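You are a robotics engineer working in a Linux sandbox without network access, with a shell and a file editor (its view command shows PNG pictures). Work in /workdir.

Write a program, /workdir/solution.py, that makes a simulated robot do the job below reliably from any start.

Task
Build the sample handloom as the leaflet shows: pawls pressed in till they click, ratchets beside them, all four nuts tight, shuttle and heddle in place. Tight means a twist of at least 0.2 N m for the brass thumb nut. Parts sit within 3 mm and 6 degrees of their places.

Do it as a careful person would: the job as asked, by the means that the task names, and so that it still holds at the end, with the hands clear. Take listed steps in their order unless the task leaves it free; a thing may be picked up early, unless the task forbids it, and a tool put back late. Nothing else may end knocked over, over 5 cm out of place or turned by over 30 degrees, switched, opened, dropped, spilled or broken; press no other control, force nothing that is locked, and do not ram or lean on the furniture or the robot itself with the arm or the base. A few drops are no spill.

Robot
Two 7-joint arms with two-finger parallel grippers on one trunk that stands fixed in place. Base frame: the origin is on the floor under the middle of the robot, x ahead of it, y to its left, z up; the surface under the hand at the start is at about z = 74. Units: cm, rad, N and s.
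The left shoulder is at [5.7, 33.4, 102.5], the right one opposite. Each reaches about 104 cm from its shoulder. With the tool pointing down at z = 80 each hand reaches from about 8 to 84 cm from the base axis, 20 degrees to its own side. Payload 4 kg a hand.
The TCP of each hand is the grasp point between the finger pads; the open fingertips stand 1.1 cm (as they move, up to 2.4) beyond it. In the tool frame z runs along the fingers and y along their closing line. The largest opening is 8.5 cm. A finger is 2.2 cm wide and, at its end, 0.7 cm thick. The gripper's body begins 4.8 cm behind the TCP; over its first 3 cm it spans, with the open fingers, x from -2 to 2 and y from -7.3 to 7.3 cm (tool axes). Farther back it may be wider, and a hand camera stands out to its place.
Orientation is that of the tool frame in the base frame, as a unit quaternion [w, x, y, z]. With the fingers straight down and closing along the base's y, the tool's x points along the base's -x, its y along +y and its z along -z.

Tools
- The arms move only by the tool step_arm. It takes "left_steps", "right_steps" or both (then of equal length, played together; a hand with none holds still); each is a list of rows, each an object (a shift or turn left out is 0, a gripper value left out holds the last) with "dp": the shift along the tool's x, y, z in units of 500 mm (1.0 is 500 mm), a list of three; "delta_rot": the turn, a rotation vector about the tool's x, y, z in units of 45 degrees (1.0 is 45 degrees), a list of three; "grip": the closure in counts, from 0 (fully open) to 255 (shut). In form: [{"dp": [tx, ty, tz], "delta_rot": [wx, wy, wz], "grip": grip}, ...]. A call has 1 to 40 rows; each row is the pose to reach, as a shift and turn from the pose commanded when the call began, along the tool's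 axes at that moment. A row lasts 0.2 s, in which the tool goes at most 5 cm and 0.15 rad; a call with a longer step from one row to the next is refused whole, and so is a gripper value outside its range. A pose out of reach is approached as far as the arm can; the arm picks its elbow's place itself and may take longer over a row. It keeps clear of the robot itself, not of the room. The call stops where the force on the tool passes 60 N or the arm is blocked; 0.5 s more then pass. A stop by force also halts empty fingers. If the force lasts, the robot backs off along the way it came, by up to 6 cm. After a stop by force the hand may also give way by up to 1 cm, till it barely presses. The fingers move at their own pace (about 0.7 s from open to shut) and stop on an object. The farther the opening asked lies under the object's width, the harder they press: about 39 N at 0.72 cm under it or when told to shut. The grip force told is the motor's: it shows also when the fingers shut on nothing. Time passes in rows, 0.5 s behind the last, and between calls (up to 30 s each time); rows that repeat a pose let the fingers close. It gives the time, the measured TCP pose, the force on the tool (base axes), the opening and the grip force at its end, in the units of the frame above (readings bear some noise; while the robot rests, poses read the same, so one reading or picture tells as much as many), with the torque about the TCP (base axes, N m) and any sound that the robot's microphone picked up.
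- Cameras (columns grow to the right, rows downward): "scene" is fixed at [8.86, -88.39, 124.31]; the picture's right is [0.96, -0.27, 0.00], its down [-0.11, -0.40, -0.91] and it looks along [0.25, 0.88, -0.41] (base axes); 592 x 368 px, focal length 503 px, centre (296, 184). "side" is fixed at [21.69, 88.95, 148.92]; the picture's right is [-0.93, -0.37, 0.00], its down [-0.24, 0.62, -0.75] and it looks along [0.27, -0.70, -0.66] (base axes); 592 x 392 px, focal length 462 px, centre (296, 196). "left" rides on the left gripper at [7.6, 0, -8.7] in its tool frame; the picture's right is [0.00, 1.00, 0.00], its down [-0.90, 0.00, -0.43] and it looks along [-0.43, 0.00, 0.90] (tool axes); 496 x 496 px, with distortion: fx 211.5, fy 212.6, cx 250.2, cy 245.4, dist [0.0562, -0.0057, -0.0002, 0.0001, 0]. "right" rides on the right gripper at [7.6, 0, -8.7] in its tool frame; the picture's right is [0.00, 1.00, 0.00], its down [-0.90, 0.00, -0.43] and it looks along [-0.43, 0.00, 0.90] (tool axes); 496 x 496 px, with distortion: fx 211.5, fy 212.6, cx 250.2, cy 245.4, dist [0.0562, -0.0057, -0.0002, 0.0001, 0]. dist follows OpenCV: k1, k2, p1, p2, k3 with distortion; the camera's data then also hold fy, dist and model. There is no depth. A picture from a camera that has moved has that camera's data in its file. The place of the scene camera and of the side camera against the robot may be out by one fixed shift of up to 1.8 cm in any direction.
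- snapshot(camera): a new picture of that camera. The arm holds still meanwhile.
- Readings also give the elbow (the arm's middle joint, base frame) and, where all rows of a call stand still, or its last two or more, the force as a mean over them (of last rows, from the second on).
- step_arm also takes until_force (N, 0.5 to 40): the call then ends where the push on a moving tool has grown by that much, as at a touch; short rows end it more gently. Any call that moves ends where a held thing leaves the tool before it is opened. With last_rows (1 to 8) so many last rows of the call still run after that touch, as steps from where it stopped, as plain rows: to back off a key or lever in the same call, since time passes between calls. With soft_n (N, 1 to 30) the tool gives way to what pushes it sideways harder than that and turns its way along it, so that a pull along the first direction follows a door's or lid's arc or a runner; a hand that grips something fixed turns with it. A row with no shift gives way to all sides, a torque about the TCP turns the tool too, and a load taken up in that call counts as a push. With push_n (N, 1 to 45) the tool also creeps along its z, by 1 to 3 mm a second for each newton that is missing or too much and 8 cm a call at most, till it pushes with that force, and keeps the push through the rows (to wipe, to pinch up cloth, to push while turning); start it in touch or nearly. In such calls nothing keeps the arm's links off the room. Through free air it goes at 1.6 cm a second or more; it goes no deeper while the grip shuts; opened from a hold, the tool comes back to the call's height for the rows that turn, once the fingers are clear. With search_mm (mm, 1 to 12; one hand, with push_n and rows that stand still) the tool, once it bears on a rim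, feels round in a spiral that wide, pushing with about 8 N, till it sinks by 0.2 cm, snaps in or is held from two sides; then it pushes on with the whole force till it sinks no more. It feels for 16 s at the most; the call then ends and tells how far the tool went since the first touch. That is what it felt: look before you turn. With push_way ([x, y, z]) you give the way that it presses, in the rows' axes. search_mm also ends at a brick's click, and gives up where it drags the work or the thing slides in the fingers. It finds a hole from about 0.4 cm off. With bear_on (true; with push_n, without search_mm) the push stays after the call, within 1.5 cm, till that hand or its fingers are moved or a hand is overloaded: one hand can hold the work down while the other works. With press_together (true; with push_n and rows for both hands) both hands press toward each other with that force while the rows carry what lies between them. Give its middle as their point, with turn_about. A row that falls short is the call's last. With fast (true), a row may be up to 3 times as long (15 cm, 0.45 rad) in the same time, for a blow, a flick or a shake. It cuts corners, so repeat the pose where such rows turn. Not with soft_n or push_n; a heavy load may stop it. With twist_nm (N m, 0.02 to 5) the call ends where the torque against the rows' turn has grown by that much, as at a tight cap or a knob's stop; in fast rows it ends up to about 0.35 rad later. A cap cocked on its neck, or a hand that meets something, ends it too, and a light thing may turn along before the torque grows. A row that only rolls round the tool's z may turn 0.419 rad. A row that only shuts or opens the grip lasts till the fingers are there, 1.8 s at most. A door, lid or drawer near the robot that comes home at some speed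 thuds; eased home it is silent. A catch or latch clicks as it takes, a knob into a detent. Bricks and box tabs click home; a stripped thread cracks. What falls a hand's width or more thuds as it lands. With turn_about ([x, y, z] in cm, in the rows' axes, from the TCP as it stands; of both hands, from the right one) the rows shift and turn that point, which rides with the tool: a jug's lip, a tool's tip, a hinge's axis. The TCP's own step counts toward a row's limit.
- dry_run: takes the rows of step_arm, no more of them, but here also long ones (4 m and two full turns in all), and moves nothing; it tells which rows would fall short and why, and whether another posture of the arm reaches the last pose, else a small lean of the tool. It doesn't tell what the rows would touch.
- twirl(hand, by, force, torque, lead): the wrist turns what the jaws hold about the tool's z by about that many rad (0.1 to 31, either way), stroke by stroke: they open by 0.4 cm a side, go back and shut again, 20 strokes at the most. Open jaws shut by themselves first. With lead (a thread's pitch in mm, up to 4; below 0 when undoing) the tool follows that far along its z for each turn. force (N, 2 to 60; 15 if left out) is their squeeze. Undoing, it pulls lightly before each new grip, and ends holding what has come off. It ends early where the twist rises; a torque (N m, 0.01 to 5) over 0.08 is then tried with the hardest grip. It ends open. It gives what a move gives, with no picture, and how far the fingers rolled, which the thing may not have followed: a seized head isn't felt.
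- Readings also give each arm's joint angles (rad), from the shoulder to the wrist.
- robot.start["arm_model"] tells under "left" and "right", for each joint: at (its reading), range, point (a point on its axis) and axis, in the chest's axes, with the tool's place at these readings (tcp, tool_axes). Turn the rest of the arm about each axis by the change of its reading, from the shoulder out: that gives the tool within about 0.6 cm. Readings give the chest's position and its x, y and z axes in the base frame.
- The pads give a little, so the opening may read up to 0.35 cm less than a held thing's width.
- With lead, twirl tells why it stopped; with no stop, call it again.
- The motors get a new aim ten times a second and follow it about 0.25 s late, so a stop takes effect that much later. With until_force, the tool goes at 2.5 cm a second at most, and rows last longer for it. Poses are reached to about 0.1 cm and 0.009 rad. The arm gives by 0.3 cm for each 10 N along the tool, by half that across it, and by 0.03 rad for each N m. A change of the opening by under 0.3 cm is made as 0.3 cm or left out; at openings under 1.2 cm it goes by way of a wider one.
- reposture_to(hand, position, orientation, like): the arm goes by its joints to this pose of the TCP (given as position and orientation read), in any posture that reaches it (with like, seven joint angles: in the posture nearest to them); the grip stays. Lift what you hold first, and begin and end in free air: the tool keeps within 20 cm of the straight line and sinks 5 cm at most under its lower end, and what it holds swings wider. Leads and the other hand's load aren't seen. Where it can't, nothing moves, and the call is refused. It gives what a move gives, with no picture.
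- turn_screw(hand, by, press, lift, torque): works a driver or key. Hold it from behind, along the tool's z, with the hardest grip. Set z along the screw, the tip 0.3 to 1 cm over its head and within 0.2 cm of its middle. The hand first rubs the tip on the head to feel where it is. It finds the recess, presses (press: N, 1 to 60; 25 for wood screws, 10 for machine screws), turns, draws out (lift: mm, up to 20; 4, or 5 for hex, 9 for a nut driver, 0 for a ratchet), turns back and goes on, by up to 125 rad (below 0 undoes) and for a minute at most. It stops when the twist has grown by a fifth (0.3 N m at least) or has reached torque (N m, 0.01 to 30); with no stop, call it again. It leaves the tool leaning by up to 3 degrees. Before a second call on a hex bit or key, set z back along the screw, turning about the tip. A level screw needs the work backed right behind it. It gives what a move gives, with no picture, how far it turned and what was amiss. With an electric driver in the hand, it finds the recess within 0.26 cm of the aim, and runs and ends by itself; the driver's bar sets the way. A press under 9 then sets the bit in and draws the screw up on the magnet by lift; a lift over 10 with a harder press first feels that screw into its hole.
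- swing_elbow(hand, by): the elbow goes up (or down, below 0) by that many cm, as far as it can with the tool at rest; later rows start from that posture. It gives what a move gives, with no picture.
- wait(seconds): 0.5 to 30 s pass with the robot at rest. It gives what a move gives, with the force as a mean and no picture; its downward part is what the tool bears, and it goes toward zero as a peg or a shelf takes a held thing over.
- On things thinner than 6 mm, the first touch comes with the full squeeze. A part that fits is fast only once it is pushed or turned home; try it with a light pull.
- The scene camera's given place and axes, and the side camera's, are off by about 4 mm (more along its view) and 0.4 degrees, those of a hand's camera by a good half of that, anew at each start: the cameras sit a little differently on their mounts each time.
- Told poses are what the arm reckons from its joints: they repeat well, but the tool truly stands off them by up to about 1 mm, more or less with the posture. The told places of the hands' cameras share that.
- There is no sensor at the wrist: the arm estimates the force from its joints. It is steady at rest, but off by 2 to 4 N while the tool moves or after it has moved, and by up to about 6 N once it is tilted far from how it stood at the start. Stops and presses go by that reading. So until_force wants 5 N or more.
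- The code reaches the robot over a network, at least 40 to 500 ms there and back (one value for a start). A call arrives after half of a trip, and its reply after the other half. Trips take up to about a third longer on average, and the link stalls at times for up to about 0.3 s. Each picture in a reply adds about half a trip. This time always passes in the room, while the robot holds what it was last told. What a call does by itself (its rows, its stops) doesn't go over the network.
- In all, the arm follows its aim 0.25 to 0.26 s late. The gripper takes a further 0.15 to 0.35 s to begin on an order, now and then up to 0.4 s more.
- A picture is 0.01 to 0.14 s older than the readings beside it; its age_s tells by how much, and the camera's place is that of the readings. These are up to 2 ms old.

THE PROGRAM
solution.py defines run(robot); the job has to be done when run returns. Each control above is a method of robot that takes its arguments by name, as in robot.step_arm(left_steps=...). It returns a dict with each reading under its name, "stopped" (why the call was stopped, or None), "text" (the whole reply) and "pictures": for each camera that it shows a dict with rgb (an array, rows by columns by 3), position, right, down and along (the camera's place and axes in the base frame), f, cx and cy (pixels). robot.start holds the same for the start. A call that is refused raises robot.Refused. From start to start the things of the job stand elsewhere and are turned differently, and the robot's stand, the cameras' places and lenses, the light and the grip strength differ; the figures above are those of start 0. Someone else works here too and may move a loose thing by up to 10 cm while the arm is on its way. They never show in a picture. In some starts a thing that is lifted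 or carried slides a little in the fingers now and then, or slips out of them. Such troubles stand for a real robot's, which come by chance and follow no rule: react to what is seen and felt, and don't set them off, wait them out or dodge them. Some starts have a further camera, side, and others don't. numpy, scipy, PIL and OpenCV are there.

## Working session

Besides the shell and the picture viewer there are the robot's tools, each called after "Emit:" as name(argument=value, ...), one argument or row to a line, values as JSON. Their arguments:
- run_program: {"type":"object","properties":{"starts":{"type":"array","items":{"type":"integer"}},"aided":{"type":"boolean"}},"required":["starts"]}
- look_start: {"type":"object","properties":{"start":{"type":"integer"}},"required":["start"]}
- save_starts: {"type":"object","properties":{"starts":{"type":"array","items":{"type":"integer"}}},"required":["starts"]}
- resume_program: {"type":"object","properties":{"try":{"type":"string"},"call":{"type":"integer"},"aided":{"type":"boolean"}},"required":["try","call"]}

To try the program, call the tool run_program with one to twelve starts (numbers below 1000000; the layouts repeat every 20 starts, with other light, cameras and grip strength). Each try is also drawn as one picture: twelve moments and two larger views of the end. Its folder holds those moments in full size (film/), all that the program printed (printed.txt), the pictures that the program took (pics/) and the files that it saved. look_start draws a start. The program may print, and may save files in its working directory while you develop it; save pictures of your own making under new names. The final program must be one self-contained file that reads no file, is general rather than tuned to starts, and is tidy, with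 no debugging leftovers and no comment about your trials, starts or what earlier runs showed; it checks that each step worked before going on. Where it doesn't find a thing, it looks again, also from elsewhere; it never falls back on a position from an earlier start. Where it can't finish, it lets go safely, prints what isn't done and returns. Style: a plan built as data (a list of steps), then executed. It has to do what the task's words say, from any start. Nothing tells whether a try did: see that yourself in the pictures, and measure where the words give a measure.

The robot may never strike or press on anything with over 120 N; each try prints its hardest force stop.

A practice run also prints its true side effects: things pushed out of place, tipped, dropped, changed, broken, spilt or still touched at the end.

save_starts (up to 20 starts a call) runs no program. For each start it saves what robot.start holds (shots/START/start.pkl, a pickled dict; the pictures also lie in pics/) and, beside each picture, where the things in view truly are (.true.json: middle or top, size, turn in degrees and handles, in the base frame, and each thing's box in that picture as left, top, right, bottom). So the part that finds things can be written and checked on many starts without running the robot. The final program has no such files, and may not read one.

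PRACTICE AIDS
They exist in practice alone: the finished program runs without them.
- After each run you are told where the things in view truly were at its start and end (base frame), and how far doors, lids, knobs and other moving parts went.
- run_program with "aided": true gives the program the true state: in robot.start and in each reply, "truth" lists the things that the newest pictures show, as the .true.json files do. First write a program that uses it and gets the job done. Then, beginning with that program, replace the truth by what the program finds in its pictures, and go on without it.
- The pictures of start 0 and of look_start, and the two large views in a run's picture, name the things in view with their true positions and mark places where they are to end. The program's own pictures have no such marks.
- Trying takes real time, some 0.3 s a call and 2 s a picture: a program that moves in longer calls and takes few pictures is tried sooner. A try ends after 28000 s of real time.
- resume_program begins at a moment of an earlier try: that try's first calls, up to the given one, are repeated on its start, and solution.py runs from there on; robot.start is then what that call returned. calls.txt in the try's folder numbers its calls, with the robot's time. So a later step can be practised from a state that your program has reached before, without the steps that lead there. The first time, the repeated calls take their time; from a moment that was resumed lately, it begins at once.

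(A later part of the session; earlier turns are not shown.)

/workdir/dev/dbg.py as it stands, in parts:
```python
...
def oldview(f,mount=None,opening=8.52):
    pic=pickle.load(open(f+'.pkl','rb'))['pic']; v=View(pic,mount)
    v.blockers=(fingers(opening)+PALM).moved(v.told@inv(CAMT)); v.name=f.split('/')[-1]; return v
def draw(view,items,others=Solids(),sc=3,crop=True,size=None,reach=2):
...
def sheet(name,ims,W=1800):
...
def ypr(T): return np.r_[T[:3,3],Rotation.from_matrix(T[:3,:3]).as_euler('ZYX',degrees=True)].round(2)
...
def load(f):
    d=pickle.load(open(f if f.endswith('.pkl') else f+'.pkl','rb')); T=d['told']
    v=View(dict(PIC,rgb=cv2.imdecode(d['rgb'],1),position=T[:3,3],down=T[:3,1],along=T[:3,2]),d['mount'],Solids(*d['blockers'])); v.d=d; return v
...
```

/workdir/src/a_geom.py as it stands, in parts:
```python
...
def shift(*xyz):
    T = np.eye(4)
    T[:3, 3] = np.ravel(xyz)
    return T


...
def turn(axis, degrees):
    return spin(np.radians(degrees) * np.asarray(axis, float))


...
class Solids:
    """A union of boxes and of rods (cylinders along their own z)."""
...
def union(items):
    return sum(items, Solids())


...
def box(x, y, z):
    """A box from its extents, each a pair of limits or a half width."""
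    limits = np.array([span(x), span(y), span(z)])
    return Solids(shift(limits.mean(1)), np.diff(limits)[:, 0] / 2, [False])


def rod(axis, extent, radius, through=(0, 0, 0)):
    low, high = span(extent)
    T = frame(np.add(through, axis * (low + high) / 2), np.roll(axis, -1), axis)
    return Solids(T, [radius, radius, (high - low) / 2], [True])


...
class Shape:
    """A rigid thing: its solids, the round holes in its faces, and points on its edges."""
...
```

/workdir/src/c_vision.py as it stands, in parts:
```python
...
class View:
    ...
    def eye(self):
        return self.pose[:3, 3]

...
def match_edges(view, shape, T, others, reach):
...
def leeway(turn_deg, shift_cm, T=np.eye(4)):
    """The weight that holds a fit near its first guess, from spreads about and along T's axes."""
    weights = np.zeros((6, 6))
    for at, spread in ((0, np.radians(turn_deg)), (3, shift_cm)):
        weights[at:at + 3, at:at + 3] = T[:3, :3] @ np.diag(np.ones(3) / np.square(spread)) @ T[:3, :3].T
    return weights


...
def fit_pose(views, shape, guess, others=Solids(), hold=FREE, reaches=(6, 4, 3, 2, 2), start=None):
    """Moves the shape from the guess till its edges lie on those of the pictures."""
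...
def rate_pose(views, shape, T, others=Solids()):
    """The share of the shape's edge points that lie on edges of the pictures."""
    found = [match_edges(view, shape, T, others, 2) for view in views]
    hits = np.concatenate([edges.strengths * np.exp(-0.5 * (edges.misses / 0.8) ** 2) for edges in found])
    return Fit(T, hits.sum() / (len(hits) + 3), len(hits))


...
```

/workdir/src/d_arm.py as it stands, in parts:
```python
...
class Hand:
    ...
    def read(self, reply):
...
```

View /workdir/v/o1.png

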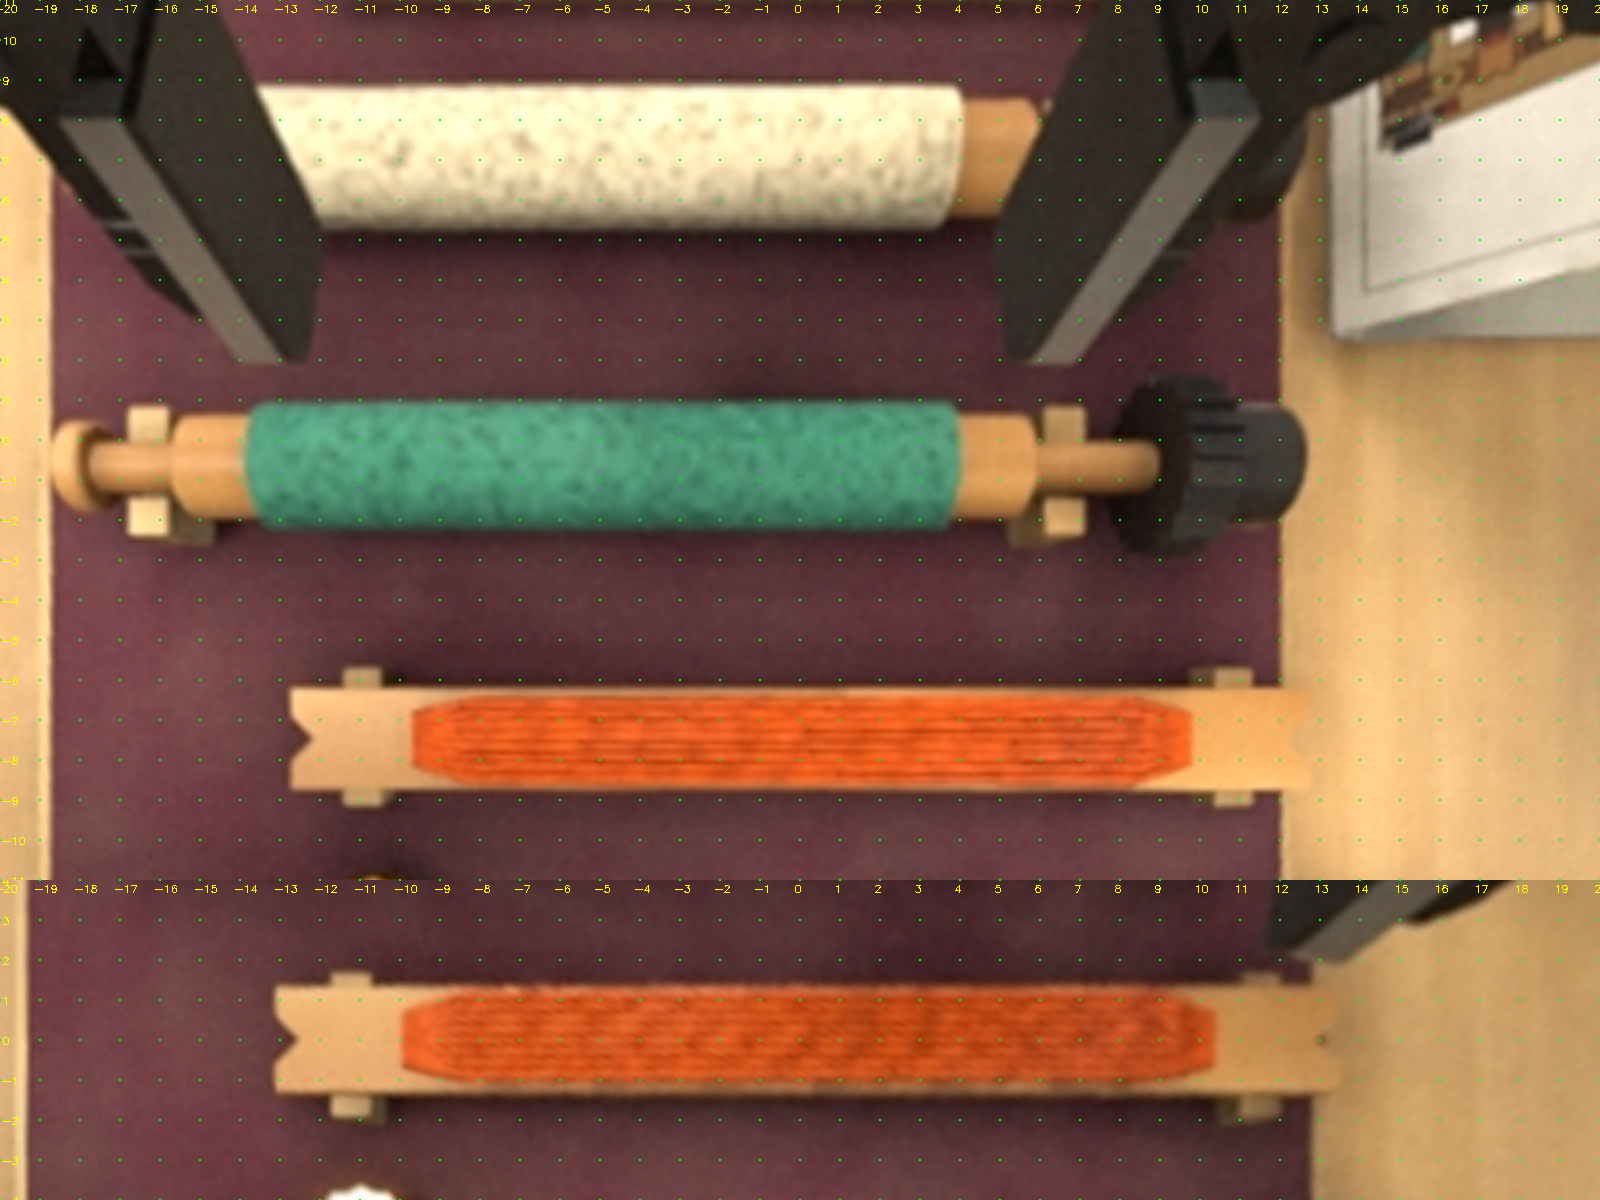

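```bash
cd /workdir && cat > /tmp/o.py <<'E'
exec(open('/workdir/dev/dbg.py').read())
M=pickle.load(open('/workdir/dev/m7.pkl','rb'))
def V(n): return oldview('/workdir/runs/005_start7/'+n,M[n[0]])
vs=[V(n) for n in ('r34','r35','r36','r37','r38','r44','r43')]
def beam(p): 
    e0,e1,e2,e3,e4,c,w,r0,r1,r2,r3,r4,r5=p
    return Shape(union(rod(Y,e,r) for e,r in (((e0,e1),r0),((e1,e2),r1),(w,r2),(c,r3),((e2,e3),r4),((e3,e4),r5))),step=0.4)
p=np.array([13.5,12.85,-13.3,-14.6,-16.4,8.75,10.4,1.0,.55,1.3,1.55,2.1,1.5])
Ts=[shift(39.75,y,77.2)@turn(Z,90) for y in (-26.6,-18.9)]
def sc(S,Ts):
    t=0
    for T in Ts:
        for v in vs:
            e=match_edges(v,S,T,Solids(),3); t+=(e.strengths*np.exp(-0.5*(e.misses/1.0)**2)).sum()-0.5*len(e.misses)
    return t
for it in range(3):
    S=beam(p);Ts=[fit_pose(vs,S,T,hold=leeway((2,0.01,2),1,T)).pose for T in Ts];print([ypr(T) for T in Ts],[rate_pose(vs,S,T).support for T in Ts])
    for i in range(len(p)):
        d=np.array([-2,-1,0,1,2])*(0.1 if it==0 else 0.04)*(1 if i<7 else 0.6);s=[sc(beam(p+np.eye(len(p))[i]*k),Ts) for k in d];p[i]+=d[np.argmax(s)]
    print(p)
ims=[draw(v,[(S,Ts[0])],size=900) for v in (vs[1],vs[2])]
def shut(p): return Shape(box(p[0],p[1],p[2])+box(p[3],p[4],p[5]),step=0.5)
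q=np.array([1.3,13.2,0.3,1.1,8.5,0.7]);T=shift(44.5,-33.5,76.2)@turn(Z,90)
for it in range(3):
    S=shut(q);T=fit_pose(vs,S,T,hold=leeway((0.1,0.1,2),1)).pose;print(ypr(T),rate_pose(vs,S,T).support)
    for i in range(len(q)):
        d=np.array([-2,-1,0,1,2])*0.04;s=[sc(shut(q+np.eye(len(q))[i]*k),[T]) for k in d];q[i]+=d[np.argmax(s)]
    print(q)
ims+=[draw(v,[(S,T)],size=900) for v in (vs[4],vs[2])]
sheet('o1',ims)
E
time python3 /tmp/o.py; grep -h -A3 -E "shuttle" shots/*/pics/000_scene.true.json | grep name | sort | uniq -c; python3 - <<'E'
import json,glob
seen=set()
for f in glob.glob('/workdir/shots/*/pics/*.true.json'):
    for t in json.load(open(f))['things']:
        k=(t['name'],tuple(t['size']))
        if k not in seen: seen.add(k);print(k)
E
```

```text
[array([ 39.82, -26.62,  77.15,  89.97,   0.  ,   0.02]), array([ 39.78, -18.93,  77.16,  90.14,   0.  ,  -0.43])] [np.float64(0.6576245125390988), np.float64(0.4261919892914897)]
[ 13.5   12.75 -13.3  -14.5  -16.3    8.55  10.4    1.     0.61   1.24   1.55   2.1    1.44]
[array([ 39.83, -26.62,  77.15,  89.95,  -0.  ,  -0.13]), array([ 39.76, -18.96,  77.2 ,  90.18,   0.  ,  -0.67])] [np.float64(0.7137521314027826), np.float64(0.46000048322523607)]
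[ 13.42   12.75  -13.3   -14.46  -16.34    8.51   10.44    1.048   0.586   1.24    1.526   2.124   1.416]
[array([ 39.81, -26.62,  77.17,  89.95,  -0.  ,  -0.18]), array([ 39.77, -18.97,  77.21,  90.2 ,   0.  ,  -0.62])] [np.float64(0.7305009705331603), np.float64(0.4741731026335191)]
[ 13.42   12.75  -13.3   -14.5   -16.34    8.51   10.44    1.096   0.586   1.24    1.526   2.1     1.416]
[ 44.67 -33.52  76.18  89.94  -0.01  -0.08] 0.6632906858367378
[ 1.3  13.16  0.22  1.1   8.58  0.66]
[ 44.66 -33.52  76.21  89.92   0.03  -0.06] 0.703820261070845
[ 1.3  13.16  0.22  1.1   8.66  0.58]
[ 44.65 -33.52  76.26  89.92   0.05  -0.13] 0.7088544340683018
[ 1.3  13.16  0.22  1.1   8.74  0.58]
      1 {"time_s": 0.0, "things": [{"name": "loom cheek", "centre": [43.8, 16.2, 77.3], "size": [2.0, 24.4, 5.0], "yaw": -88.0, "tilt": 0, "foot_top_z": [74.8, 79.8], "box": [203, 134, 290, 168]}, {"name": "heddle block", "centre": [54.7, 33.7, 77.7], "size": [2.0, 3.6, 5.4], "yaw": -143.0, "tilt": 0, "foot_top_z": [75.0, 80.4], "box": [258, 120, 271, 131]}, {"name": "loom cheek", "centre": [44.5, 20.2, 77.3], "size": [2.0, 24.4, 5.0], "yaw": -90.0, "tilt": 0, "foot_top_z": [74.8, 79.8], "box": [202, 130, 287, 154]}, {"name": "heddle block", "centre": [61.1, 30.8, 76.7], "size": [2.0, 3.6, 5.4], "yaw": -169.0, "tilt": 0, "foot_top_z": [74.0, 79.4], "box": [280, 118, 292, 136]}, {"name": "warp beam", "centre": [41.1, -23.9, 77.2], "size": [4.4, 4.4, 29.9], "yaw": -90.0, "tilt": 90, "foot_top_z": [74.6, 79.8], "box": [224, 199, 367, 245]}, {"name": "cloth beam", "centre": [41.1, -31.6, 77.2], "size": [4.4, 4.4, 29.9], "yaw": -90.0, "tilt": 90, "foot_top_z": [74.6, 79.8], "box": [236, 216, 388, 268]}, {"name": "bearing block", "centre": [27.3, 20.8, 75.5], "size": [2.0, 5.8, 1.4], "yaw": 104.0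, "tilt": 0, "foot_top_z": [74.8, 76.2], "box": [174, 154, 198, 166]}, {"name": "bearing block", "centre": [32.3, 36.6, 75.5], "size": [2.0, 5.8, 1.4], "yaw": -19.0, "tilt": 0, "foot_top_z": [74.8, 76.2], "box": [187, 133, 197, 144]}, {"name": "bearing block", "centre": [45.4, 29.9, 75.5], "size": [2.0, 5.8, 1.4], "yaw": 80.0, "tilt": 0, "foot_top_z": [74.8, 76.2]}, {"name": "bearing block", "centre": [26.1, 30.2, 75.5], "size": [2.0, 5.8, 1.4], "yaw": -128.0, "tilt": 0, "foot_top_z": [74.8, 76.2], "box": [165, 144, 186, 153]}, {"name": "rigid heddle", "centre": [44.5, 25.5, 79.2], "size": [23.9, 1.2, 8.8], "yaw": 0.0, "tilt": 0, "foot_top_z": [74.8, 83.6], "box": [198, 113, 279, 154]}, {"name": "orange stick shuttle", "centre": [44.5, -38.5, 76.2], "size": [26.4, 2.6, 1.4], "yaw": 0.0, "tilt": 0, "foot_top_z": [75.5, 76.9], "box": [277, 241, 415, 288]}, {"name": "ratchet pawl", "centre": [27.5, -9.5, 78.0], "size": [1.2, 1.2, 6.0], "yaw": -90.0, "tilt": 0, "foot_top_z": [75.0, 81.0], "box": [209, 186, 217, 209]}, {"name": "ratchet pawl", "centre": [27.5, -15.5, 78.0], "size": [1.2, 1.2, 6.0], "yaw": -90.0, "tilt": 0, "foot_top_z": [75.0, 81.0], "box": [216, 199, 225, 222]}, {"name": "brass thumb nut", "centre": [32.5, -49.3, 75.1], "size": [2.7, 2.7, 1.6], "yaw": -15.0, "tilt": 46, "foot_top_z": [73.3, 77.0], "box": [306, 319, 325, 339]}, {"name": "brass thumb nut", "centre": [39.0, -48.3, 75.6], "size": [2.7, 2.7, 1.6], "yaw": -118.0, "tilt": 0, "foot_top_z": [74.8, 76.4], "box": [341, 300, 359, 318]}]}
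      1 {"time_s": 0.0, "things": [{"name": "loom cheek", "centre": [44.5, 15.0, 77.3], "size": [2.0, 24.4, 5.0], "yaw": -90.0, "tilt": 0, "foot_top_z": [74.8, 79.8], "box": [180, 196, 298, 245]}, {"name": "heddle block", "centre": [34.7, 32.6, 77.5], "size": [2.0, 3.6, 5.4], "yaw": -75.0, "tilt": 0, "foot_top_z": [74.8, 80.2], "box": [220, 256, 248, 293]}, {"name": "loom cheek", "centre": [44.5, 20.2, 77.3], "size": [2.0, 24.4, 5.0], "yaw": -90.0, "tilt": 0, "foot_top_z": [74.8, 79.8], "box": [164, 212, 286, 259]}, {"name": "heddle block", "centre": [61.8, 26.6, 76.7], "size": [2.0, 3.6, 5.4], "yaw": 36.0, "tilt": 0, "foot_top_z": [74.0, 79.4], "box": [114, 214, 131, 248]}, {"name": "warp beam", "centre": [41.2, -23.9, 77.2], "size": [4.4, 4.4, 29.9], "yaw": -90.0, "tilt": 90, "foot_top_z": [74.6, 79.8], "box": [271, 149, 381, 174]}, {"name": "cloth beam", "centre": [41.2, -31.6, 77.2], "size": [4.4, 4.4, 29.9], "yaw": -90.0, "tilt": 90, "foot_top_z": [74.6, 79.8], "box": [282, 142, 388, 165]}, {"name": "bearing block", "centre": [36.3, 28.5, 75.5], "size": [2.0, 5.8, 1.4], "yaw": -92.0, "tilt": 0, "foot_top_z": [74.8, 76.2], "box": [247, 266, 258, 282]}, {"name": "bearing block", "centre": [28.2, 40.4, 75.3], "size": [2.0, 5.8, 1.4], "yaw": -144.0, "tilt": 13, "foot_top_z": [74.0, 76.6], "box": [237, 309, 260, 353]}, {"name": "bearing block", "centre": [45.5, 31.0, 75.5], "size": [2.0, 5.8, 1.4], "yaw": -90.0, "tilt": 0, "foot_top_z": [74.8, 76.2], "box": [164, 257, 201, 277]}, {"name": "bearing block", "centre": [25.3, 30.7, 75.5], "size": [2.0, 5.8, 1.4], "yaw": 177.0, "tilt": 0, "foot_top_z": [74.8, 76.2], "box": [282, 279, 311, 310]}, {"name": "rigid heddle", "centre": [44.5, 25.5, 79.2], "size": [23.9, 1.2, 8.8], "yaw": 0.0, "tilt": 0, "foot_top_z": [74.8, 83.6],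 "box": [144, 198, 270, 272]}, {"name": "orange stick shuttle", "centre": [44.5, -38.5, 76.2], "size": [26.4, 2.6, 1.4], "yaw": 0.0, "tilt": 0, "foot_top_z": [75.5, 76.9], "box": [296, 144, 375, 155]}, {"name": "ratchet pawl", "centre": [27.5, -9.5, 78.0], "size": [1.2, 1.2, 6.0], "yaw": -90.0, "tilt": 0, "foot_top_z": [75.0, 81.0], "box": [355, 172, 363, 194]}, {"name": "ratchet pawl", "centre": [27.5, -15.5, 78.0], "size": [1.2, 1.2, 6.0], "yaw": -90.0, "tilt": 0, "foot_top_z": [75.0, 81.0], "box": [362, 164, 370, 185]}, {"name": "brass thumb nut", "centre": [30.3, -46.0, 75.6], "size": [2.7, 2.7, 1.6], "yaw": 26.0, "tilt": 0, "foot_top_z": [74.8, 76.4], "box": [379, 147, 388, 154]}, {"name": "brass thumb nut", "centre": [36.0, -50.0, 75.3], "size": [2.7, 2.7, 1.6], "yaw": -171.0, "tilt": 90, "foot_top_z": [73.5, 77.1], "box": [364, 141, 373, 149]}]}
      1 {"time_s": 0.0, "things": [{"name": "loom cheek", "centre": [44.5, 15.0, 77.3], "size": [2.0, 24.4, 5.0], "yaw": -90.0, "tilt": 0, "foot_top_z": [74.8, 79.8], "box": [195, 219, 335, 266]}, {"name": "heddle block", "centre": [54.5, 31.0, 77.7], "size": [2.0, 3.6, 5.4], "yaw": 90.0, "tilt": 0, "foot_top_z": [75.0, 80.4], "box": [146, 253, 177, 285]}, {"name": "loom cheek", "centre": [44.5, 20.2, 77.3], "size": [2.0, 24.4, 5.0], "yaw": -90.0, "tilt": 0, "foot_top_z": [74.8, 79.8], "box": [182, 234, 328, 280]}, {"name": "heddle block", "centre": [49.7, 38.1, 77.5], "size": [2.0, 3.6, 5.4], "yaw": -51.0, "tilt": 0, "foot_top_z": [74.8, 80.2], "box": [150, 280, 183, 326]}, {"name": "warp beam", "centre": [41.2, -23.9, 77.2], "size": [4.4, 4.4, 29.9], "yaw": -90.0, "tilt": 90, "foot_top_z": [74.6, 79.8], "box": [270, 168, 394, 190]}, {"name": "cloth beam", "centre": [41.2, -31.6, 77.2], "size": [4.4, 4.4, 29.9], "yaw": -90.0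, "tilt": 90, "foot_top_z": [74.6, 79.8], "box": [279, 160, 397, 181]}, {"name": "bearing block", "centre": [34.4, 34.2, 75.5], "size": [2.0, 5.8, 1.4], "yaw": 140.0, "tilt": 0, "foot_top_z": [74.8, 76.2], "box": [265, 304, 310, 334]}, {"name": "bearing block", "centre": [23.8, 18.2, 75.5], "size": [2.0, 5.8, 1.4], "yaw": 55.0, "tilt": 0, "foot_top_z": [74.8, 76.2], "box": [365, 262, 402, 287]}, {"name": "bearing block", "centre": [47.6, 30.4, 75.5], "size": [2.0, 5.8, 1.4], "yaw": 90.0, "tilt": 0, "foot_top_z": [74.8, 76.2], "box": [187, 282, 229, 302]}, {"name": "bearing block", "centre": [41.2, 39.2, 75.5], "size": [2.0, 5.8, 1.4], "yaw": -147.0, "tilt": 0, "foot_top_z": [74.8, 76.2], "box": [213, 314, 237, 351]}, {"name": "rigid heddle", "centre": [44.5, 25.5, 79.2], "size": [23.9, 1.2, 8.8], "yaw": 0.0, "tilt": 0, "foot_top_z": [74.8, 83.6], "box": [165, 221, 318, 295]}, {"name": "orange stick shuttle", "centre": [44.5, -38.5, 76.2], "size": [26.4, 2.6, 1.4], "yaw": 0.0, "tilt": 0, "foot_top_z": [75.5, 76.9], "box": [294, 163, 380, 170]}, {"name": "ratchet pawl", "centre": [27.5, -9.5, 78.0], "size": [1.2, 1.2, 6.0], "yaw": -90.0, "tilt": 0, "foot_top_z": [75.0, 81.0], "box": [378, 186, 385, 210]}, {"name": "ratchet pawl", "centre": [27.5, -15.5, 78.0], "size": [1.2, 1.2, 6.0], "yaw": -90.0, "tilt": 0, "foot_top_z": [75.0, 81.0], "box": [382, 178, 388, 201]}, {"name": "brass thumb nut", "centre": [37.0, -45.0, 75.6], "size": [2.7, 2.7, 1.6], "yaw": -90.0, "tilt": 0, "foot_top_z": [74.8, 76.4], "box": [356, 162, 366, 168]}, {"name": "brass thumb nut", "centre": [43.0, -45.0, 75.6], "size": [2.7, 2.7, 1.6], "yaw": -90.0, "tilt": 0, "foot_top_z": [74.8, 76.4], "box": [335, 161, 345, 166]}]}
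      1 {"time_s": 0.0, "things": [{"name": "loom cheek", "centre": [44.5, 15.0, 77.3], "size": [2.0, 24.4, 5.0], "yaw": -90.0, "tilt": 0, "foot_top_z": [74.8, 79.8], "box": [226, 170, 302, 195]}, {"name": "heddle block", "centre": [60.7, 37.6, 75.2], "size": [2.0, 3.6, 5.4], "yaw": -143.0, "tilt": 94, "foot_top_z": [74.0, 76.4]}, {"name": "loom cheek", "centre": [44.5, 20.2, 77.3], "size": [2.0, 24.4, 5.0], "yaw": -90.0, "tilt": 0, "foot_top_z": [74.8, 79.8], "box": [222, 166, 295, 190]}, {"name": "heddle block", "centre": [63.9, 35.0, 76.7], "size": [2.0, 3.6, 5.4], "yaw": 114.0, "tilt": 0, "foot_top_z": [74.0, 79.4], "box": [292, 156, 303, 170]}, {"name": "warp beam", "centre": [41.2, -23.9, 77.2], "size": [4.4, 4.4, 29.9], "yaw": -90.0, "tilt": 90, "foot_top_z": [74.6, 79.8], "box": [244, 210, 360, 239]}, {"name": "cloth beam", "centre": [41.2, -31.6, 77.2], "size": [4.4, 4.4, 29.9], "yaw": -90.0, "tilt": 90, "foot_top_z": [74.6, 79.8], "box": [254, 219, 376, 251]}, {"name": "bearing block", "centre": [30.8, 31.4, 75.5], "size": [2.0, 5.8, 1.4], "yaw": 120.0, "tilt": 0, "foot_top_z": [74.8, 76.2], "box": [202, 175, 219, 183]}, {"name": "bearing block", "centre": [39.1, 40.9, 75.1], "size": [2.0, 5.8, 1.4], "yaw": -103.0, "tilt": 37, "foot_top_z": [73.9, 76.3]}, {"name": "bearing block", "centre": [39.7, 31.4, 75.5], "size": [2.0, 5.8, 1.4], "yaw": 179.0, "tilt": 0, "foot_top_z": [74.8, 76.2]}, {"name": "bearing block", "centre": [27.0, 13.1, 75.5], "size": [2.0, 5.8, 1.4], "yaw": -59.0, "tilt": 0, "foot_top_z": [74.8, 76.2], "box": [202, 191, 221, 201]}, {"name": "rigid heddle", "centre": [44.5, 25.5, 79.2], "size": [23.9, 1.2, 8.8], "yaw": 0.0, "tilt": 0, "foot_top_z": [74.8, 83.6], "box": [218, 152, 288, 185]}, {"name": "orange stick shuttle", "centre": [44.5, -38.5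, 76.2], "size": [26.4, 2.6, 1.4], "yaw": 0.0, "tilt": 0, "foot_top_z": [75.5, 76.9], "box": [286, 237, 397, 262]}, {"name": "ratchet pawl", "centre": [27.5, -9.5, 78.0], "size": [1.2, 1.2, 6.0], "yaw": -90.0, "tilt": 0, "foot_top_z": [75.0, 81.0], "box": [230, 199, 236, 218]}, {"name": "ratchet pawl", "centre": [27.5, -15.5, 78.0], "size": [1.2, 1.2, 6.0], "yaw": -90.0, "tilt": 0, "foot_top_z": [75.0, 81.0], "box": [237, 206, 243, 226]}, {"name": "brass thumb nut", "centre": [32.0, -49.4, 74.9], "size": [2.7, 2.7, 1.6], "yaw": 26.0, "tilt": 11, "foot_top_z": [73.8, 76.1], "box": [305, 279, 319, 292]}, {"name": "brass thumb nut", "centre": [43.3, -48.3, 75.6], "size": [2.7, 2.7, 1.6], "yaw": 177.0, "tilt": 0, "foot_top_z": [74.8, 76.4], "box": [353, 265, 367, 276]}]}
      1 {"time_s": 0.0, "things": [{"name": "loom cheek", "centre": [44.5, 20.0, 77.3], "size": [2.0, 24.4, 5.0], "yaw": -90.0, "tilt": 0, "foot_top_z": [74.8, 79.8], "box": [217, 194, 342, 239]}, {"name": "heddle block", "centre": [54.5, 36.0, 77.7], "size": [2.0, 3.6, 5.4], "yaw": 90.0, "tilt": 0, "foot_top_z": [75.0, 80.4], "box": [178, 237, 205, 267]}, {"name": "loom cheek", "centre": [44.5, 25.2, 77.3], "size": [2.0, 24.4, 5.0], "yaw": -90.0, "tilt": 0, "foot_top_z": [74.8, 79.8], "box": [208, 207, 337, 256]}, {"name": "heddle block", "centre": [63.1, 33.9, 76.7], "size": [2.0, 3.6, 5.4], "yaw": 128.0, "tilt": 0, "foot_top_z": [74.0, 79.4], "box": [141, 227, 167, 259]}, {"name": "warp beam", "centre": [41.2, -18.9, 77.2], "size": [4.4, 4.4, 29.9], "yaw": -90.0, "tilt": 90, "foot_top_z": [74.6, 79.8], "box": [280, 129, 393, 152]}, {"name": "cloth beam", "centre": [41.2, -26.6, 77.2], "size": [4.4, 4.4, 29.9], "yaw": -90.0, "tilt": 90, "foot_top_z": [74.6, 79.8], "box": [289, 119, 395, 141]}, {"name": "bearing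 block", "centre": [39.2, 36.2, 75.5], "size": [2.0, 5.8, 1.4], "yaw": 1.0, "tilt": 0, "foot_top_z": [74.8, 76.2], "box": [267, 267, 290, 299]}, {"name": "bearing block", "centre": [32.3, 44.0, 75.5], "size": [2.0, 5.8, 1.4], "yaw": 38.0, "tilt": 0, "foot_top_z": [74.8, 76.2], "box": [294, 309, 323, 348]}, {"name": "bearing block", "centre": [45.5, 36.0, 75.5], "size": [2.0, 5.8, 1.4], "yaw": -90.0, "tilt": 0, "foot_top_z": [74.8, 76.2], "box": [224, 265, 261, 285]}, {"name": "bearing block", "centre": [25.9, 41.7, 75.5], "size": [2.0, 5.8, 1.4], "yaw": -28.0, "tilt": 0, "foot_top_z": [74.8, 76.2], "box": [337, 308, 373, 343]}, {"name": "rigid heddle", "centre": [44.5, 30.5, 79.2], "size": [23.9, 1.2, 8.8], "yaw": 0.0, "tilt": 0, "foot_top_z": [74.8, 83.6], "box": [192, 205, 329, 273]}, {"name": "orange stick shuttle", "centre": [44.5, -33.5, 76.2], "size": [26.4, 2.6, 1.4], "yaw": 0.0, "tilt": 0, "foot_top_z": [75.5, 76.9], "box": [292, 119, 379, 131]}, {"name": "ratchet pawl", "centre": [27.5, -4.5, 78.0], "size": [1.2, 1.2, 6.0], "yaw": -90.0, "tilt": 0, "foot_top_z": [75.0, 81.0], "box": [378, 156, 385, 176]}, {"name": "ratchet pawl", "centre": [27.5, -10.5, 78.0], "size": [1.2, 1.2, 6.0], "yaw": -90.0, "tilt": 0, "foot_top_z": [75.0, 81.0], "box": [381, 145, 388, 165]}, {"name": "brass thumb nut", "centre": [33.4, -38.5, 75.6], "size": [2.7, 2.7, 1.6], "yaw": -180.0, "tilt": 0, "foot_top_z": [74.8, 76.4], "box": [368, 121, 378, 127]}, {"name": "brass thumb nut", "centre": [34.5, -44.5, 74.9], "size": [2.7, 2.7, 1.6], "yaw": 76.0, "tilt": 10, "foot_top_z": [73.8, 76.0], "box": [367, 117, 376, 121]}]}
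      1 {"time_s": 0.0, "things": [{"name": "loom cheek", "centre": [44.5, 25.0, 77.3], "size": [2.0, 24.4, 5.0], "yaw": -90.0, "tilt": 0, "foot_top_z": [74.8, 79.8], "box": [263, 142, 358, 173]}, {"name": "heddle block", "centre": [29.3, 27.7, 77.5], "size": [2.0, 3.6, 5.4], "yaw": -28.0, "tilt": 0, "foot_top_z": [74.8, 80.2], "box": [244, 146, 256, 171]}, {"name": "loom cheek", "centre": [48.0, 30.3, 77.3], "size": [2.0, 24.4, 5.0], "yaw": 88.0, "tilt": 0, "foot_top_z": [74.8, 79.8], "box": [272, 135, 363, 155]}, {"name": "heddle block", "centre": [64.8, 47.9, 75.0], "size": [2.0, 3.6, 5.4], "yaw": 69.0, "tilt": 90, "foot_top_z": [74.0, 76.0], "box": [343, 124, 363, 136]}, {"name": "warp beam", "centre": [41.2, -13.9, 77.2], "size": [4.4, 4.4, 29.9], "yaw": -90.0, "tilt": 90, "foot_top_z": [74.6, 79.8], "box": [278, 212, 435, 252]}, {"name": "cloth beam", "centre": [41.2, -21.6, 77.2], "size": [4.4, 4.4, 29.9], "yaw": -90.0, "tilt": 90, "foot_top_z": [74.6, 79.8], "box": [290, 232, 458, 277]}, {"name": "bearing block", "centre": [28.3, 39.8, 75.5], "size": [2.0, 5.8, 1.4], "yaw": 81.0, "tilt": 0, "foot_top_z": [74.8, 76.2], "box": [227, 146, 248, 155]}, {"name": "bearing block", "centre": [28.5, 46.1, 75.5], "size": [2.0, 5.8, 1.4], "yaw": -89.0, "tilt": 0, "foot_top_z": [74.8, 76.2], "box": [224, 138, 246, 147]}, {"name": "bearing block", "centre": [45.5, 41.0, 75.5], "size": [2.0, 5.8, 1.4], "yaw": -90.0, "tilt": 0, "foot_top_z": [74.8, 76.2]}, {"name": "bearing block", "centre": [25.9, 34.3, 75.5], "size": [2.0, 5.8, 1.4], "yaw": 76.0, "tilt": 0, "foot_top_z": [74.8, 76.2], "box": [221, 154, 244, 163]}, {"name": "rigid heddle", "centre": [44.5, 35.5, 79.2], "size": [23.9, 1.2, 8.8], "yaw": 0.0, "tilt": 0, "foot_top_z": [74.8, 83.6], "box": [255, 117, 342, 157]}, {"name":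 "orange stick shuttle", "centre": [44.5, -28.5, 76.2], "size": [26.4, 2.6, 1.4], "yaw": 0.0, "tilt": 0, "foot_top_z": [75.5, 76.9], "box": [332, 262, 488, 300]}, {"name": "ratchet pawl", "centre": [27.5, 0.5, 78.0], "size": [1.2, 1.2, 6.0], "yaw": -90.0, "tilt": 0, "foot_top_z": [75.0, 81.0], "box": [264, 191, 271, 215]}, {"name": "ratchet pawl", "centre": [27.5, -5.5, 78.0], "size": [1.2, 1.2, 6.0], "yaw": -90.0, "tilt": 0, "foot_top_z": [75.0, 81.0], "box": [271, 204, 279, 229]}, {"name": "brass thumb nut", "centre": [32.3, -34.1, 75.6], "size": [2.7, 2.7, 1.6], "yaw": 168.0, "tilt": 0, "foot_top_z": [74.8, 76.4], "box": [345, 309, 364, 327]}, {"name": "brass thumb nut", "centre": [40.9, -37.4, 75.6], "size": [2.7, 2.7, 1.6], "yaw": -172.0, "tilt": 0, "foot_top_z": [74.8, 76.4], "box": [409, 312, 429, 331]}]}
< truncated lines 19-28 >
..."tilt": 0, "foot_top_z": [74.0, 79.4], "box": [119, 220, 140, 253]}, {"name": "warp beam", "centre": [61.2, -28.9, 77.2], "size": [4.4, 4.4, 29.9], "yaw": -90.0, "tilt": 90, "foot_top_z": [74.6, 79.8], "box": [346, 150, 464, 197]}, {"name": "cloth beam", "centre": [61.2, -36.6, 77.2], "size": [4.4, 4.4, 29.9], "yaw": -90.0, "tilt": 90, "foot_top_z": [74.6, 79.8], "box": [364, 142, 478, 185]}, {"name": "bearing block", "centre": [52.5, 30.8, 75.5], "size": [2.0, 5.8, 1.4], "yaw": 79.0, "tilt": 0, "foot_top_z": [74.8, 76.2], "box": [222, 311, 255, 346]}, {"name": "bearing block", "centre": [46.2, 21.6, 75.5], "size": [2.0, 5.8, 1.4], "yaw": -76.0, "tilt": 0, "foot_top_z": [74.8, 76.2], "box": [292, 303, 332, 329]}, {"name": "bearing block", "centre": [47.2, 12.2, 75.5], "size": [2.0, 5.8, 1.4], "yaw": 73.0, "tilt": 0, "foot_top_z": [74.8, 76.2], "box": [329, 270, 360, 299]}, {"name": "bearing block", "centre": [64.8, 32.4, 75.5], "size":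 [2.0, 5.8, 1.4], "yaw": -150.0, "tilt": 0, "foot_top_z": [74.8, 76.2], "box": [164, 282, 191, 313]}, {"name": "rigid heddle", "centre": [64.5, 20.5, 79.2], "size": [23.9, 1.2, 8.8], "yaw": 0.0, "tilt": 0, "foot_top_z": [74.8, 83.6], "box": [186, 202, 288, 299]}, {"name": "orange stick shuttle", "centre": [64.5, -43.5, 76.2], "size": [26.4, 2.6, 1.4], "yaw": 0.0, "tilt": 0, "foot_top_z": [75.5, 76.9], "box": [378, 141, 470, 171]}, {"name": "ratchet pawl", "centre": [47.5, -14.5, 78.0], "size": [1.2, 1.2, 6.0], "yaw": -90.0, "tilt": 0, "foot_top_z": [75.0, 81.0], "box": [419, 196, 430, 221]}, {"name": "ratchet pawl", "centre": [47.5, -20.5, 78.0], "size": [1.2, 1.2, 6.0], "yaw": -90.0, "tilt": 0, "foot_top_z": [75.0, 81.0], "box": [433, 186, 444, 210]}, {"name": "brass thumb nut", "centre": [50.0, -50.1, 75.6], "size": [2.7, 2.7, 1.6], "yaw": 26.0, "tilt": 0, "foot_top_z": [74.8, 76.4], "box": [478, 160, 490, 169]}, {"name": "brass thumb nut", "centre": [56.5, -54.5, 75.1], "size": [2.7, 2.7, 1.6], "yaw": -75.0, "tilt": 43, "foot_top_z": [73.3, 76.9], "box": [461, 150, 472, 159]}]}
      1 {"time_s": 0.0, "things": [{"name": "loom cheek", "centre": [64.5, 15.0, 77.3], "size": [2.0, 24.4, 5.0], "yaw": -90.0, "tilt": 0, "foot_top_z": [74.8, 79.8], "box": [222, 199, 289, 233]}, {"name": "heddle block", "centre": [74.5, 31.0, 77.7], "size": [2.0, 3.6, 5.4], "yaw": 90.0, "tilt": 0, "foot_top_z": [75.0, 80.4], "box": [191, 219, 206, 237]}, {"name": "loom cheek", "centre": [69.8, 20.5, 77.3], "size": [2.0, 24.4, 5.0], "yaw": 92.0, "tilt": 0, "foot_top_z": [74.8, 79.8], "box": [198, 203, 266, 236]}, {"name": "heddle block", "centre": [83.2, 27.9, 76.7], "size": [2.0, 3.6, 5.4], "yaw": 37.0, "tilt": 0, "foot_top_z": [74.0, 79.4], "box": [179, 210, 187, 230]}, {"name": "warp beam",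 "centre": [61.2, -23.9, 77.2], "size": [4.4, 4.4, 29.9], "yaw": -90.0, "tilt": 90, "foot_top_z": [74.6, 79.8], "box": [283, 160, 356, 184]}, {"name": "cloth beam", "centre": [61.2, -31.6, 77.2], "size": [4.4, 4.4, 29.9], "yaw": -90.0, "tilt": 90, "foot_top_z": [74.6, 79.8], "box": [293, 153, 364, 176]}, {"name": "bearing block", "centre": [52.9, 30.5, 75.5], "size": [2.0, 5.8, 1.4], "yaw": -76.0, "tilt": 0, "foot_top_z": [74.8, 76.2], "box": [248, 249, 269, 260]}, {"name": "bearing block", "centre": [53.5, 37.7, 75.5], "size": [2.0, 5.8, 1.4], "yaw": -95.0, "tilt": 0, "foot_top_z": [74.8, 76.2], "box": [233, 260, 253, 274]}, {"name": "bearing block", "centre": [63.4, 32.2, 75.5], "size": [2.0, 5.8, 1.4], "yaw": 104.0, "tilt": 0, "foot_top_z": [74.8, 76.2], "box": [216, 242, 236, 253]}, {"name": "bearing block", "centre": [65.5, 36.5, 75.5], "size": [2.0, 5.8, 1.4], "yaw": -90.0, "tilt": 0, "foot_top_z": [74.8, 76.2], "box": [201, 246, 222, 259]}, {"name": "rigid heddle", "centre": [64.5, 25.5, 79.2], "size": [23.9, 1.2, 8.8], "yaw": 0.0, "tilt": 0, "foot_top_z": [74.8, 83.6], "box": [202, 203, 270, 249]}, {"name": "orange stick shuttle", "centre": [64.5, -38.5, 76.2], "size": [26.4, 2.6, 1.4], "yaw": 0.0, "tilt": 0, "foot_top_z": [75.5, 76.9], "box": [299, 151, 358, 168]}, {"name": "ratchet pawl", "centre": [47.5, -9.5, 78.0], "size": [1.2, 1.2, 6.0], "yaw": -90.0, "tilt": 0, "foot_top_z": [75.0, 81.0], "box": [332, 186, 337, 200]}, {"name": "ratchet pawl", "centre": [47.5, -15.5, 78.0], "size": [1.2, 1.2, 6.0], "yaw": -90.0, "tilt": 0, "foot_top_z": [75.0, 81.0], "box": [340, 179, 344, 193]}, {"name": "brass thumb nut", "centre": [54.5, -43.5, 75.6], "size": [2.7, 2.7, 1.6], "yaw": 163.0, "tilt": 0, "foot_top_z": [74.8, 76.4], "box": [351, 158, 358, 163]}, {"name": "brass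 thumb nut", "centre": [59.8, -47.7, 75.6], "size": [2.7, 2.7, 1.6], "yaw": 165.0, "tilt": 0, "foot_top_z": [74.8, 76.4]}]}
      1 {"time_s": 0.0, "things": [{"name": "loom cheek", "centre": [64.5, 20.0, 77.3], "size": [2.0, 24.4, 5.0], "yaw": -90.0, "tilt": 0, "foot_top_z": [74.8, 79.8], "box": [230, 198, 316, 242]}, {"name": "heddle block", "centre": [84.4, 40.5, 75.0], "size": [2.0, 3.6, 5.4], "yaw": 63.0, "tilt": 90, "foot_top_z": [74.0, 76.0], "box": [144, 235, 169, 253]}, {"name": "loom cheek", "centre": [64.5, 25.2, 77.3], "size": [2.0, 24.4, 5.0], "yaw": -90.0, "tilt": 0, "foot_top_z": [74.8, 79.8], "box": [218, 206, 306, 253]}, {"name": "heddle block", "centre": [81.6, 32.3, 76.7], "size": [2.0, 3.6, 5.4], "yaw": 26.0, "tilt": 0, "foot_top_z": [74.0, 79.4], "box": [181, 213, 194, 238]}, {"name": "warp beam", "centre": [61.2, -18.9, 77.2], "size": [4.4, 4.4, 29.9], "yaw": -90.0, "tilt": 90, "foot_top_z": [74.6, 79.8], "box": [303, 151, 393, 180]}, {"name": "cloth beam", "centre": [61.2, -26.6, 77.2], "size": [4.4, 4.4, 29.9], "yaw": -90.0, "tilt": 90, "foot_top_z": [74.6, 79.8], "box": [313, 143, 401, 171]}, {"name": "bearing block", "centre": [56.0, 36.0, 75.5], "size": [2.0, 5.8, 1.4], "yaw": 90.0, "tilt": 0, "foot_top_z": [74.8, 76.2], "box": [254, 259, 280, 276]}, {"name": "bearing block", "centre": [57.7, 43.2, 75.5], "size": [2.0, 5.8, 1.4], "yaw": 132.0, "tilt": 0, "foot_top_z": [74.8, 76.2], "box": [228, 276, 257, 290]}, {"name": "bearing block", "centre": [48.4, 37.1, 75.5], "size": [2.0, 5.8, 1.4], "yaw": -99.0, "tilt": 0, "foot_top_z": [74.8, 76.2], "box": [281, 271, 308, 291]}, {"name": "bearing block", "centre": [65.5, 41.5, 75.5], "size": [2.0, 5.8, 1.4], "yaw": -90.0, "tilt": 0, "foot_top_z": [74.8, 76.2], "box": [205, 260, 231, 276]}, {"name": "rigid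 heddle", "centre": [64.5, 30.5, 79.2], "size": [23.9, 1.2, 8.8], "yaw": 0.0, "tilt": 0, "foot_top_z": [74.8, 83.6], "box": [206, 203, 294, 263]}, {"name": "orange stick shuttle", "centre": [64.5, -33.5, 76.2], "size": [26.4, 2.6, 1.4], "yaw": 0.0, "tilt": 0, "foot_top_z": [75.5, 76.9], "box": [318, 142, 393, 161]}, {"name": "ratchet pawl", "centre": [47.5, -4.5, 78.0], "size": [1.2, 1.2, 6.0], "yaw": -90.0, "tilt": 0, "foot_top_z": [75.0, 81.0], "box": [367, 182, 374, 200]}, {"name": "ratchet pawl", "centre": [47.5, -10.5, 78.0], "size": [1.2, 1.2, 6.0], "yaw": -90.0, "tilt": 0, "foot_top_z": [75.0, 81.0], "box": [375, 174, 381, 191]}, {"name": "brass thumb nut", "centre": [51.4, -44.4, 75.1], "size": [2.7, 2.7, 1.6], "yaw": -161.0, "tilt": 44, "foot_top_z": [73.3, 76.9], "box": [398, 147, 406, 153]}, {"name": "brass thumb nut", "centre": [57.0, -38.2, 75.6], "size": [2.7, 2.7, 1.6], "yaw": 58.0, "tilt": 0, "foot_top_z": [74.8, 76.4], "box": [376, 149, 384, 155]}]}
      1 {"time_s": 0.0, "things": [{"name": "loom cheek", "centre": [64.5, 25.0, 77.3], "size": [2.0, 24.4, 5.0], "yaw": -90.0, "tilt": 0, "foot_top_z": [74.8, 79.8], "box": [176, 198, 280, 256]}, {"name": "heddle block", "centre": [74.2, 43.5, 77.7], "size": [2.0, 3.6, 5.4], "yaw": -122.0, "tilt": 1, "foot_top_z": [74.9, 80.4], "box": [94, 222, 111, 260]}, {"name": "loom cheek", "centre": [64.5, 30.2, 77.3], "size": [2.0, 24.4, 5.0], "yaw": -90.0, "tilt": 0, "foot_top_z": [74.8, 79.8], "box": [156, 211, 260, 266]}, {"name": "heddle block", "centre": [84.0, 40.3, 76.7], "size": [2.0, 3.6, 5.4], "yaw": 43.0, "tilt": 0, "foot_top_z": [74.0, 79.4], "box": [79, 211, 97, 245]}, {"name": "warp beam", "centre": [61.2, -13.9, 77.2], "size": [4.4, 4.4, 29.9], "yaw": -90.0, "tilt": 90, "foot_top_z": [74.6, 79.8], "box":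 [298, 164, 412, 197]}, {"name": "cloth beam", "centre": [61.2, -21.6, 77.2], "size": [4.4, 4.4, 29.9], "yaw": -90.0, "tilt": 90, "foot_top_z": [74.6, 79.8], "box": [316, 158, 427, 189]}, {"name": "bearing block", "centre": [54.7, 41.1, 75.5], "size": [2.0, 5.8, 1.4], "yaw": -148.0, "tilt": 0, "foot_top_z": [74.8, 76.2], "box": [182, 268, 207, 295]}, {"name": "bearing block", "centre": [50.1, 50.4, 75.3], "size": [2.0, 5.8, 1.4], "yaw": 63.0, "tilt": 17, "foot_top_z": [74.0, 76.5], "box": [150, 300, 179, 341]}, {"name": "bearing block", "centre": [47.6, 44.2, 75.5], "size": [2.0, 5.8, 1.4], "yaw": 118.0, "tilt": 0, "foot_top_z": [74.8, 76.2], "box": [190, 295, 236, 315]}, {"name": "bearing block", "centre": [65.5, 46.5, 75.5], "size": [2.0, 5.8, 1.4], "yaw": -90.0, "tilt": 0, "foot_top_z": [74.8, 76.2], "box": [103, 263, 137, 286]}, {"name": "rigid heddle", "centre": [64.5, 35.5, 79.2], "size": [23.9, 1.2, 8.8], "yaw": 0.0, "tilt": 0, "foot_top_z": [74.8, 83.6], "box": [130, 193, 235, 277]}, {"name": "orange stick shuttle", "centre": [64.5, -28.5, 76.2], "size": [26.4, 2.6, 1.4], "yaw": 0.0, "tilt": 0, "foot_top_z": [75.5, 76.9], "box": [332, 162, 419, 180]}, {"name": "ratchet pawl", "centre": [47.5, 0.5, 78.0], "size": [1.2, 1.2, 6.0], "yaw": -90.0, "tilt": 0, "foot_top_z": [75.0, 81.0], "box": [369, 189, 378, 214]}, {"name": "ratchet pawl", "centre": [47.5, -5.5, 78.0], "size": [1.2, 1.2, 6.0], "yaw": -90.0, "tilt": 0, "foot_top_z": [75.0, 81.0], "box": [383, 183, 392, 206]}, {"name": "brass thumb nut", "centre": [50.5, -36.1, 75.6], "size": [2.7, 2.7, 1.6], "yaw": 164.0, "tilt": 0, "foot_top_z": [74.8, 76.4], "box": [426, 171, 438, 179]}, {"name": "brass thumb nut", "centre": [55.0, -40.2, 74.8], "size": [2.7, 2.7, 1.6], "yaw": 169.0, "tilt": 0, "foot_top_z": [74.0, 75.6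], "box": [417, 168, 427, 175]}]}
      1 {"time_s": 0.0, "things": [{"name": "loom cheek", "centre": [64.5, 30.0, 77.3], "size": [2.0, 24.4, 5.0], "yaw": -90.0, "tilt": 0, "foot_top_z": [74.8, 79.8], "box": [194, 206, 304, 263]}, {"name": "heddle block", "centre": [59.3, 44.6, 77.5], "size": [2.0, 3.6, 5.4], "yaw": -40.0, "tilt": 0, "foot_top_z": [74.8, 80.2], "box": [199, 249, 225, 286]}, {"name": "loom cheek", "centre": [64.5, 35.2, 77.3], "size": [2.0, 24.4, 5.0], "yaw": -90.0, "tilt": 0, "foot_top_z": [74.8, 79.8], "box": [175, 220, 287, 274]}, {"name": "heddle block", "centre": [79.8, 51.5, 76.7], "size": [2.0, 3.6, 5.4], "yaw": 165.0, "tilt": 0, "foot_top_z": [74.0, 79.4], "box": [78, 239, 107, 275]}, {"name": "warp beam", "centre": [61.2, -8.9, 77.2], "size": [4.4, 4.4, 29.9], "yaw": -90.0, "tilt": 90, "foot_top_z": [74.6, 79.8], "box": [305, 167, 421, 199]}, {"name": "cloth beam", "centre": [61.2, -16.6, 77.2], "size": [4.4, 4.4, 29.9], "yaw": -90.0, "tilt": 90, "foot_top_z": [74.6, 79.8], "box": [321, 161, 433, 190]}, {"name": "bearing block", "centre": [49.8, 41.8, 75.5], "size": [2.0, 5.8, 1.4], "yaw": -169.0, "tilt": 0, "foot_top_z": [74.8, 76.2], "box": [257, 276, 285, 304]}, {"name": "bearing block", "centre": [56.8, 54.1, 75.5], "size": [2.0, 5.8, 1.4], "yaw": -139.0, "tilt": 0, "foot_top_z": [74.8, 76.2], "box": [168, 297, 188, 328]}, {"name": "bearing block", "centre": [65.5, 46.0, 75.5], "size": [2.0, 5.8, 1.4], "yaw": -90.0, "tilt": 0, "foot_top_z": [74.8, 76.2], "box": [161, 263, 196, 284]}, {"name": "bearing block", "centre": [45.9, 31.6, 75.5], "size": [2.0, 5.8, 1.4], "yaw": 45.0, "tilt": 0, "foot_top_z": [74.8, 76.2], "box": [319, 258, 339, 283]}, {"name": "rigid heddle", "centre": [64.5, 40.5, 79.2], "size": [23.9, 1.2, 8.8], "yaw": 0.0, "tilt":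 0, "foot_top_z": [74.8, 83.6], "box": [152, 204, 265, 286]}, {"name": "orange stick shuttle", "centre": [64.5, -23.5, 76.2], "size": [26.4, 2.6, 1.4], "yaw": 0.0, "tilt": 0, "foot_top_z": [75.5, 76.9], "box": [337, 164, 423, 180]}, {"name": "ratchet pawl", "centre": [47.5, 5.5, 78.0], "size": [1.2, 1.2, 6.0], "yaw": -90.0, "tilt": 0, "foot_top_z": [75.0, 81.0], "box": [383, 193, 392, 217]}, {"name": "ratchet pawl", "centre": [47.5, -0.5, 78.0], "size": [1.2, 1.2, 6.0], "yaw": -90.0, "tilt": 0, "foot_top_z": [75.0, 81.0], "box": [395, 186, 404, 209]}, {"name": "brass thumb nut", "centre": [54.3, -30.8, 75.6], "size": [2.7, 2.7, 1.6], "yaw": -176.0, "tilt": 0, "foot_top_z": [74.8, 76.4], "box": [415, 169, 426, 177]}, {"name": "brass thumb nut", "centre": [58.9, -35.1, 74.8], "size": [2.7, 2.7, 1.6], "yaw": 155.0, "tilt": 0, "foot_top_z": [74.0, 75.6], "box": [405, 166, 415, 173]}]}
('loom cheek', (2.0, 24.4, 5.0))
('heddle block', (2.0, 3.6, 5.4))
('warp beam', (4.4, 4.4, 29.9))
('cloth beam', (4.4, 4.4, 29.9))
('bearing block', (2.0, 5.8, 1.4))
('rigid heddle', (23.9, 1.2, 8.8))
('orange stick shuttle', (26.4, 2.6, 1.4))
('ratchet pawl', (1.2, 1.2, 6.0))
('brass thumb nut', (2.7, 2.7, 1.6))
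real	0m8.820s
user	0m8.911s
sys	0m0.050s
```

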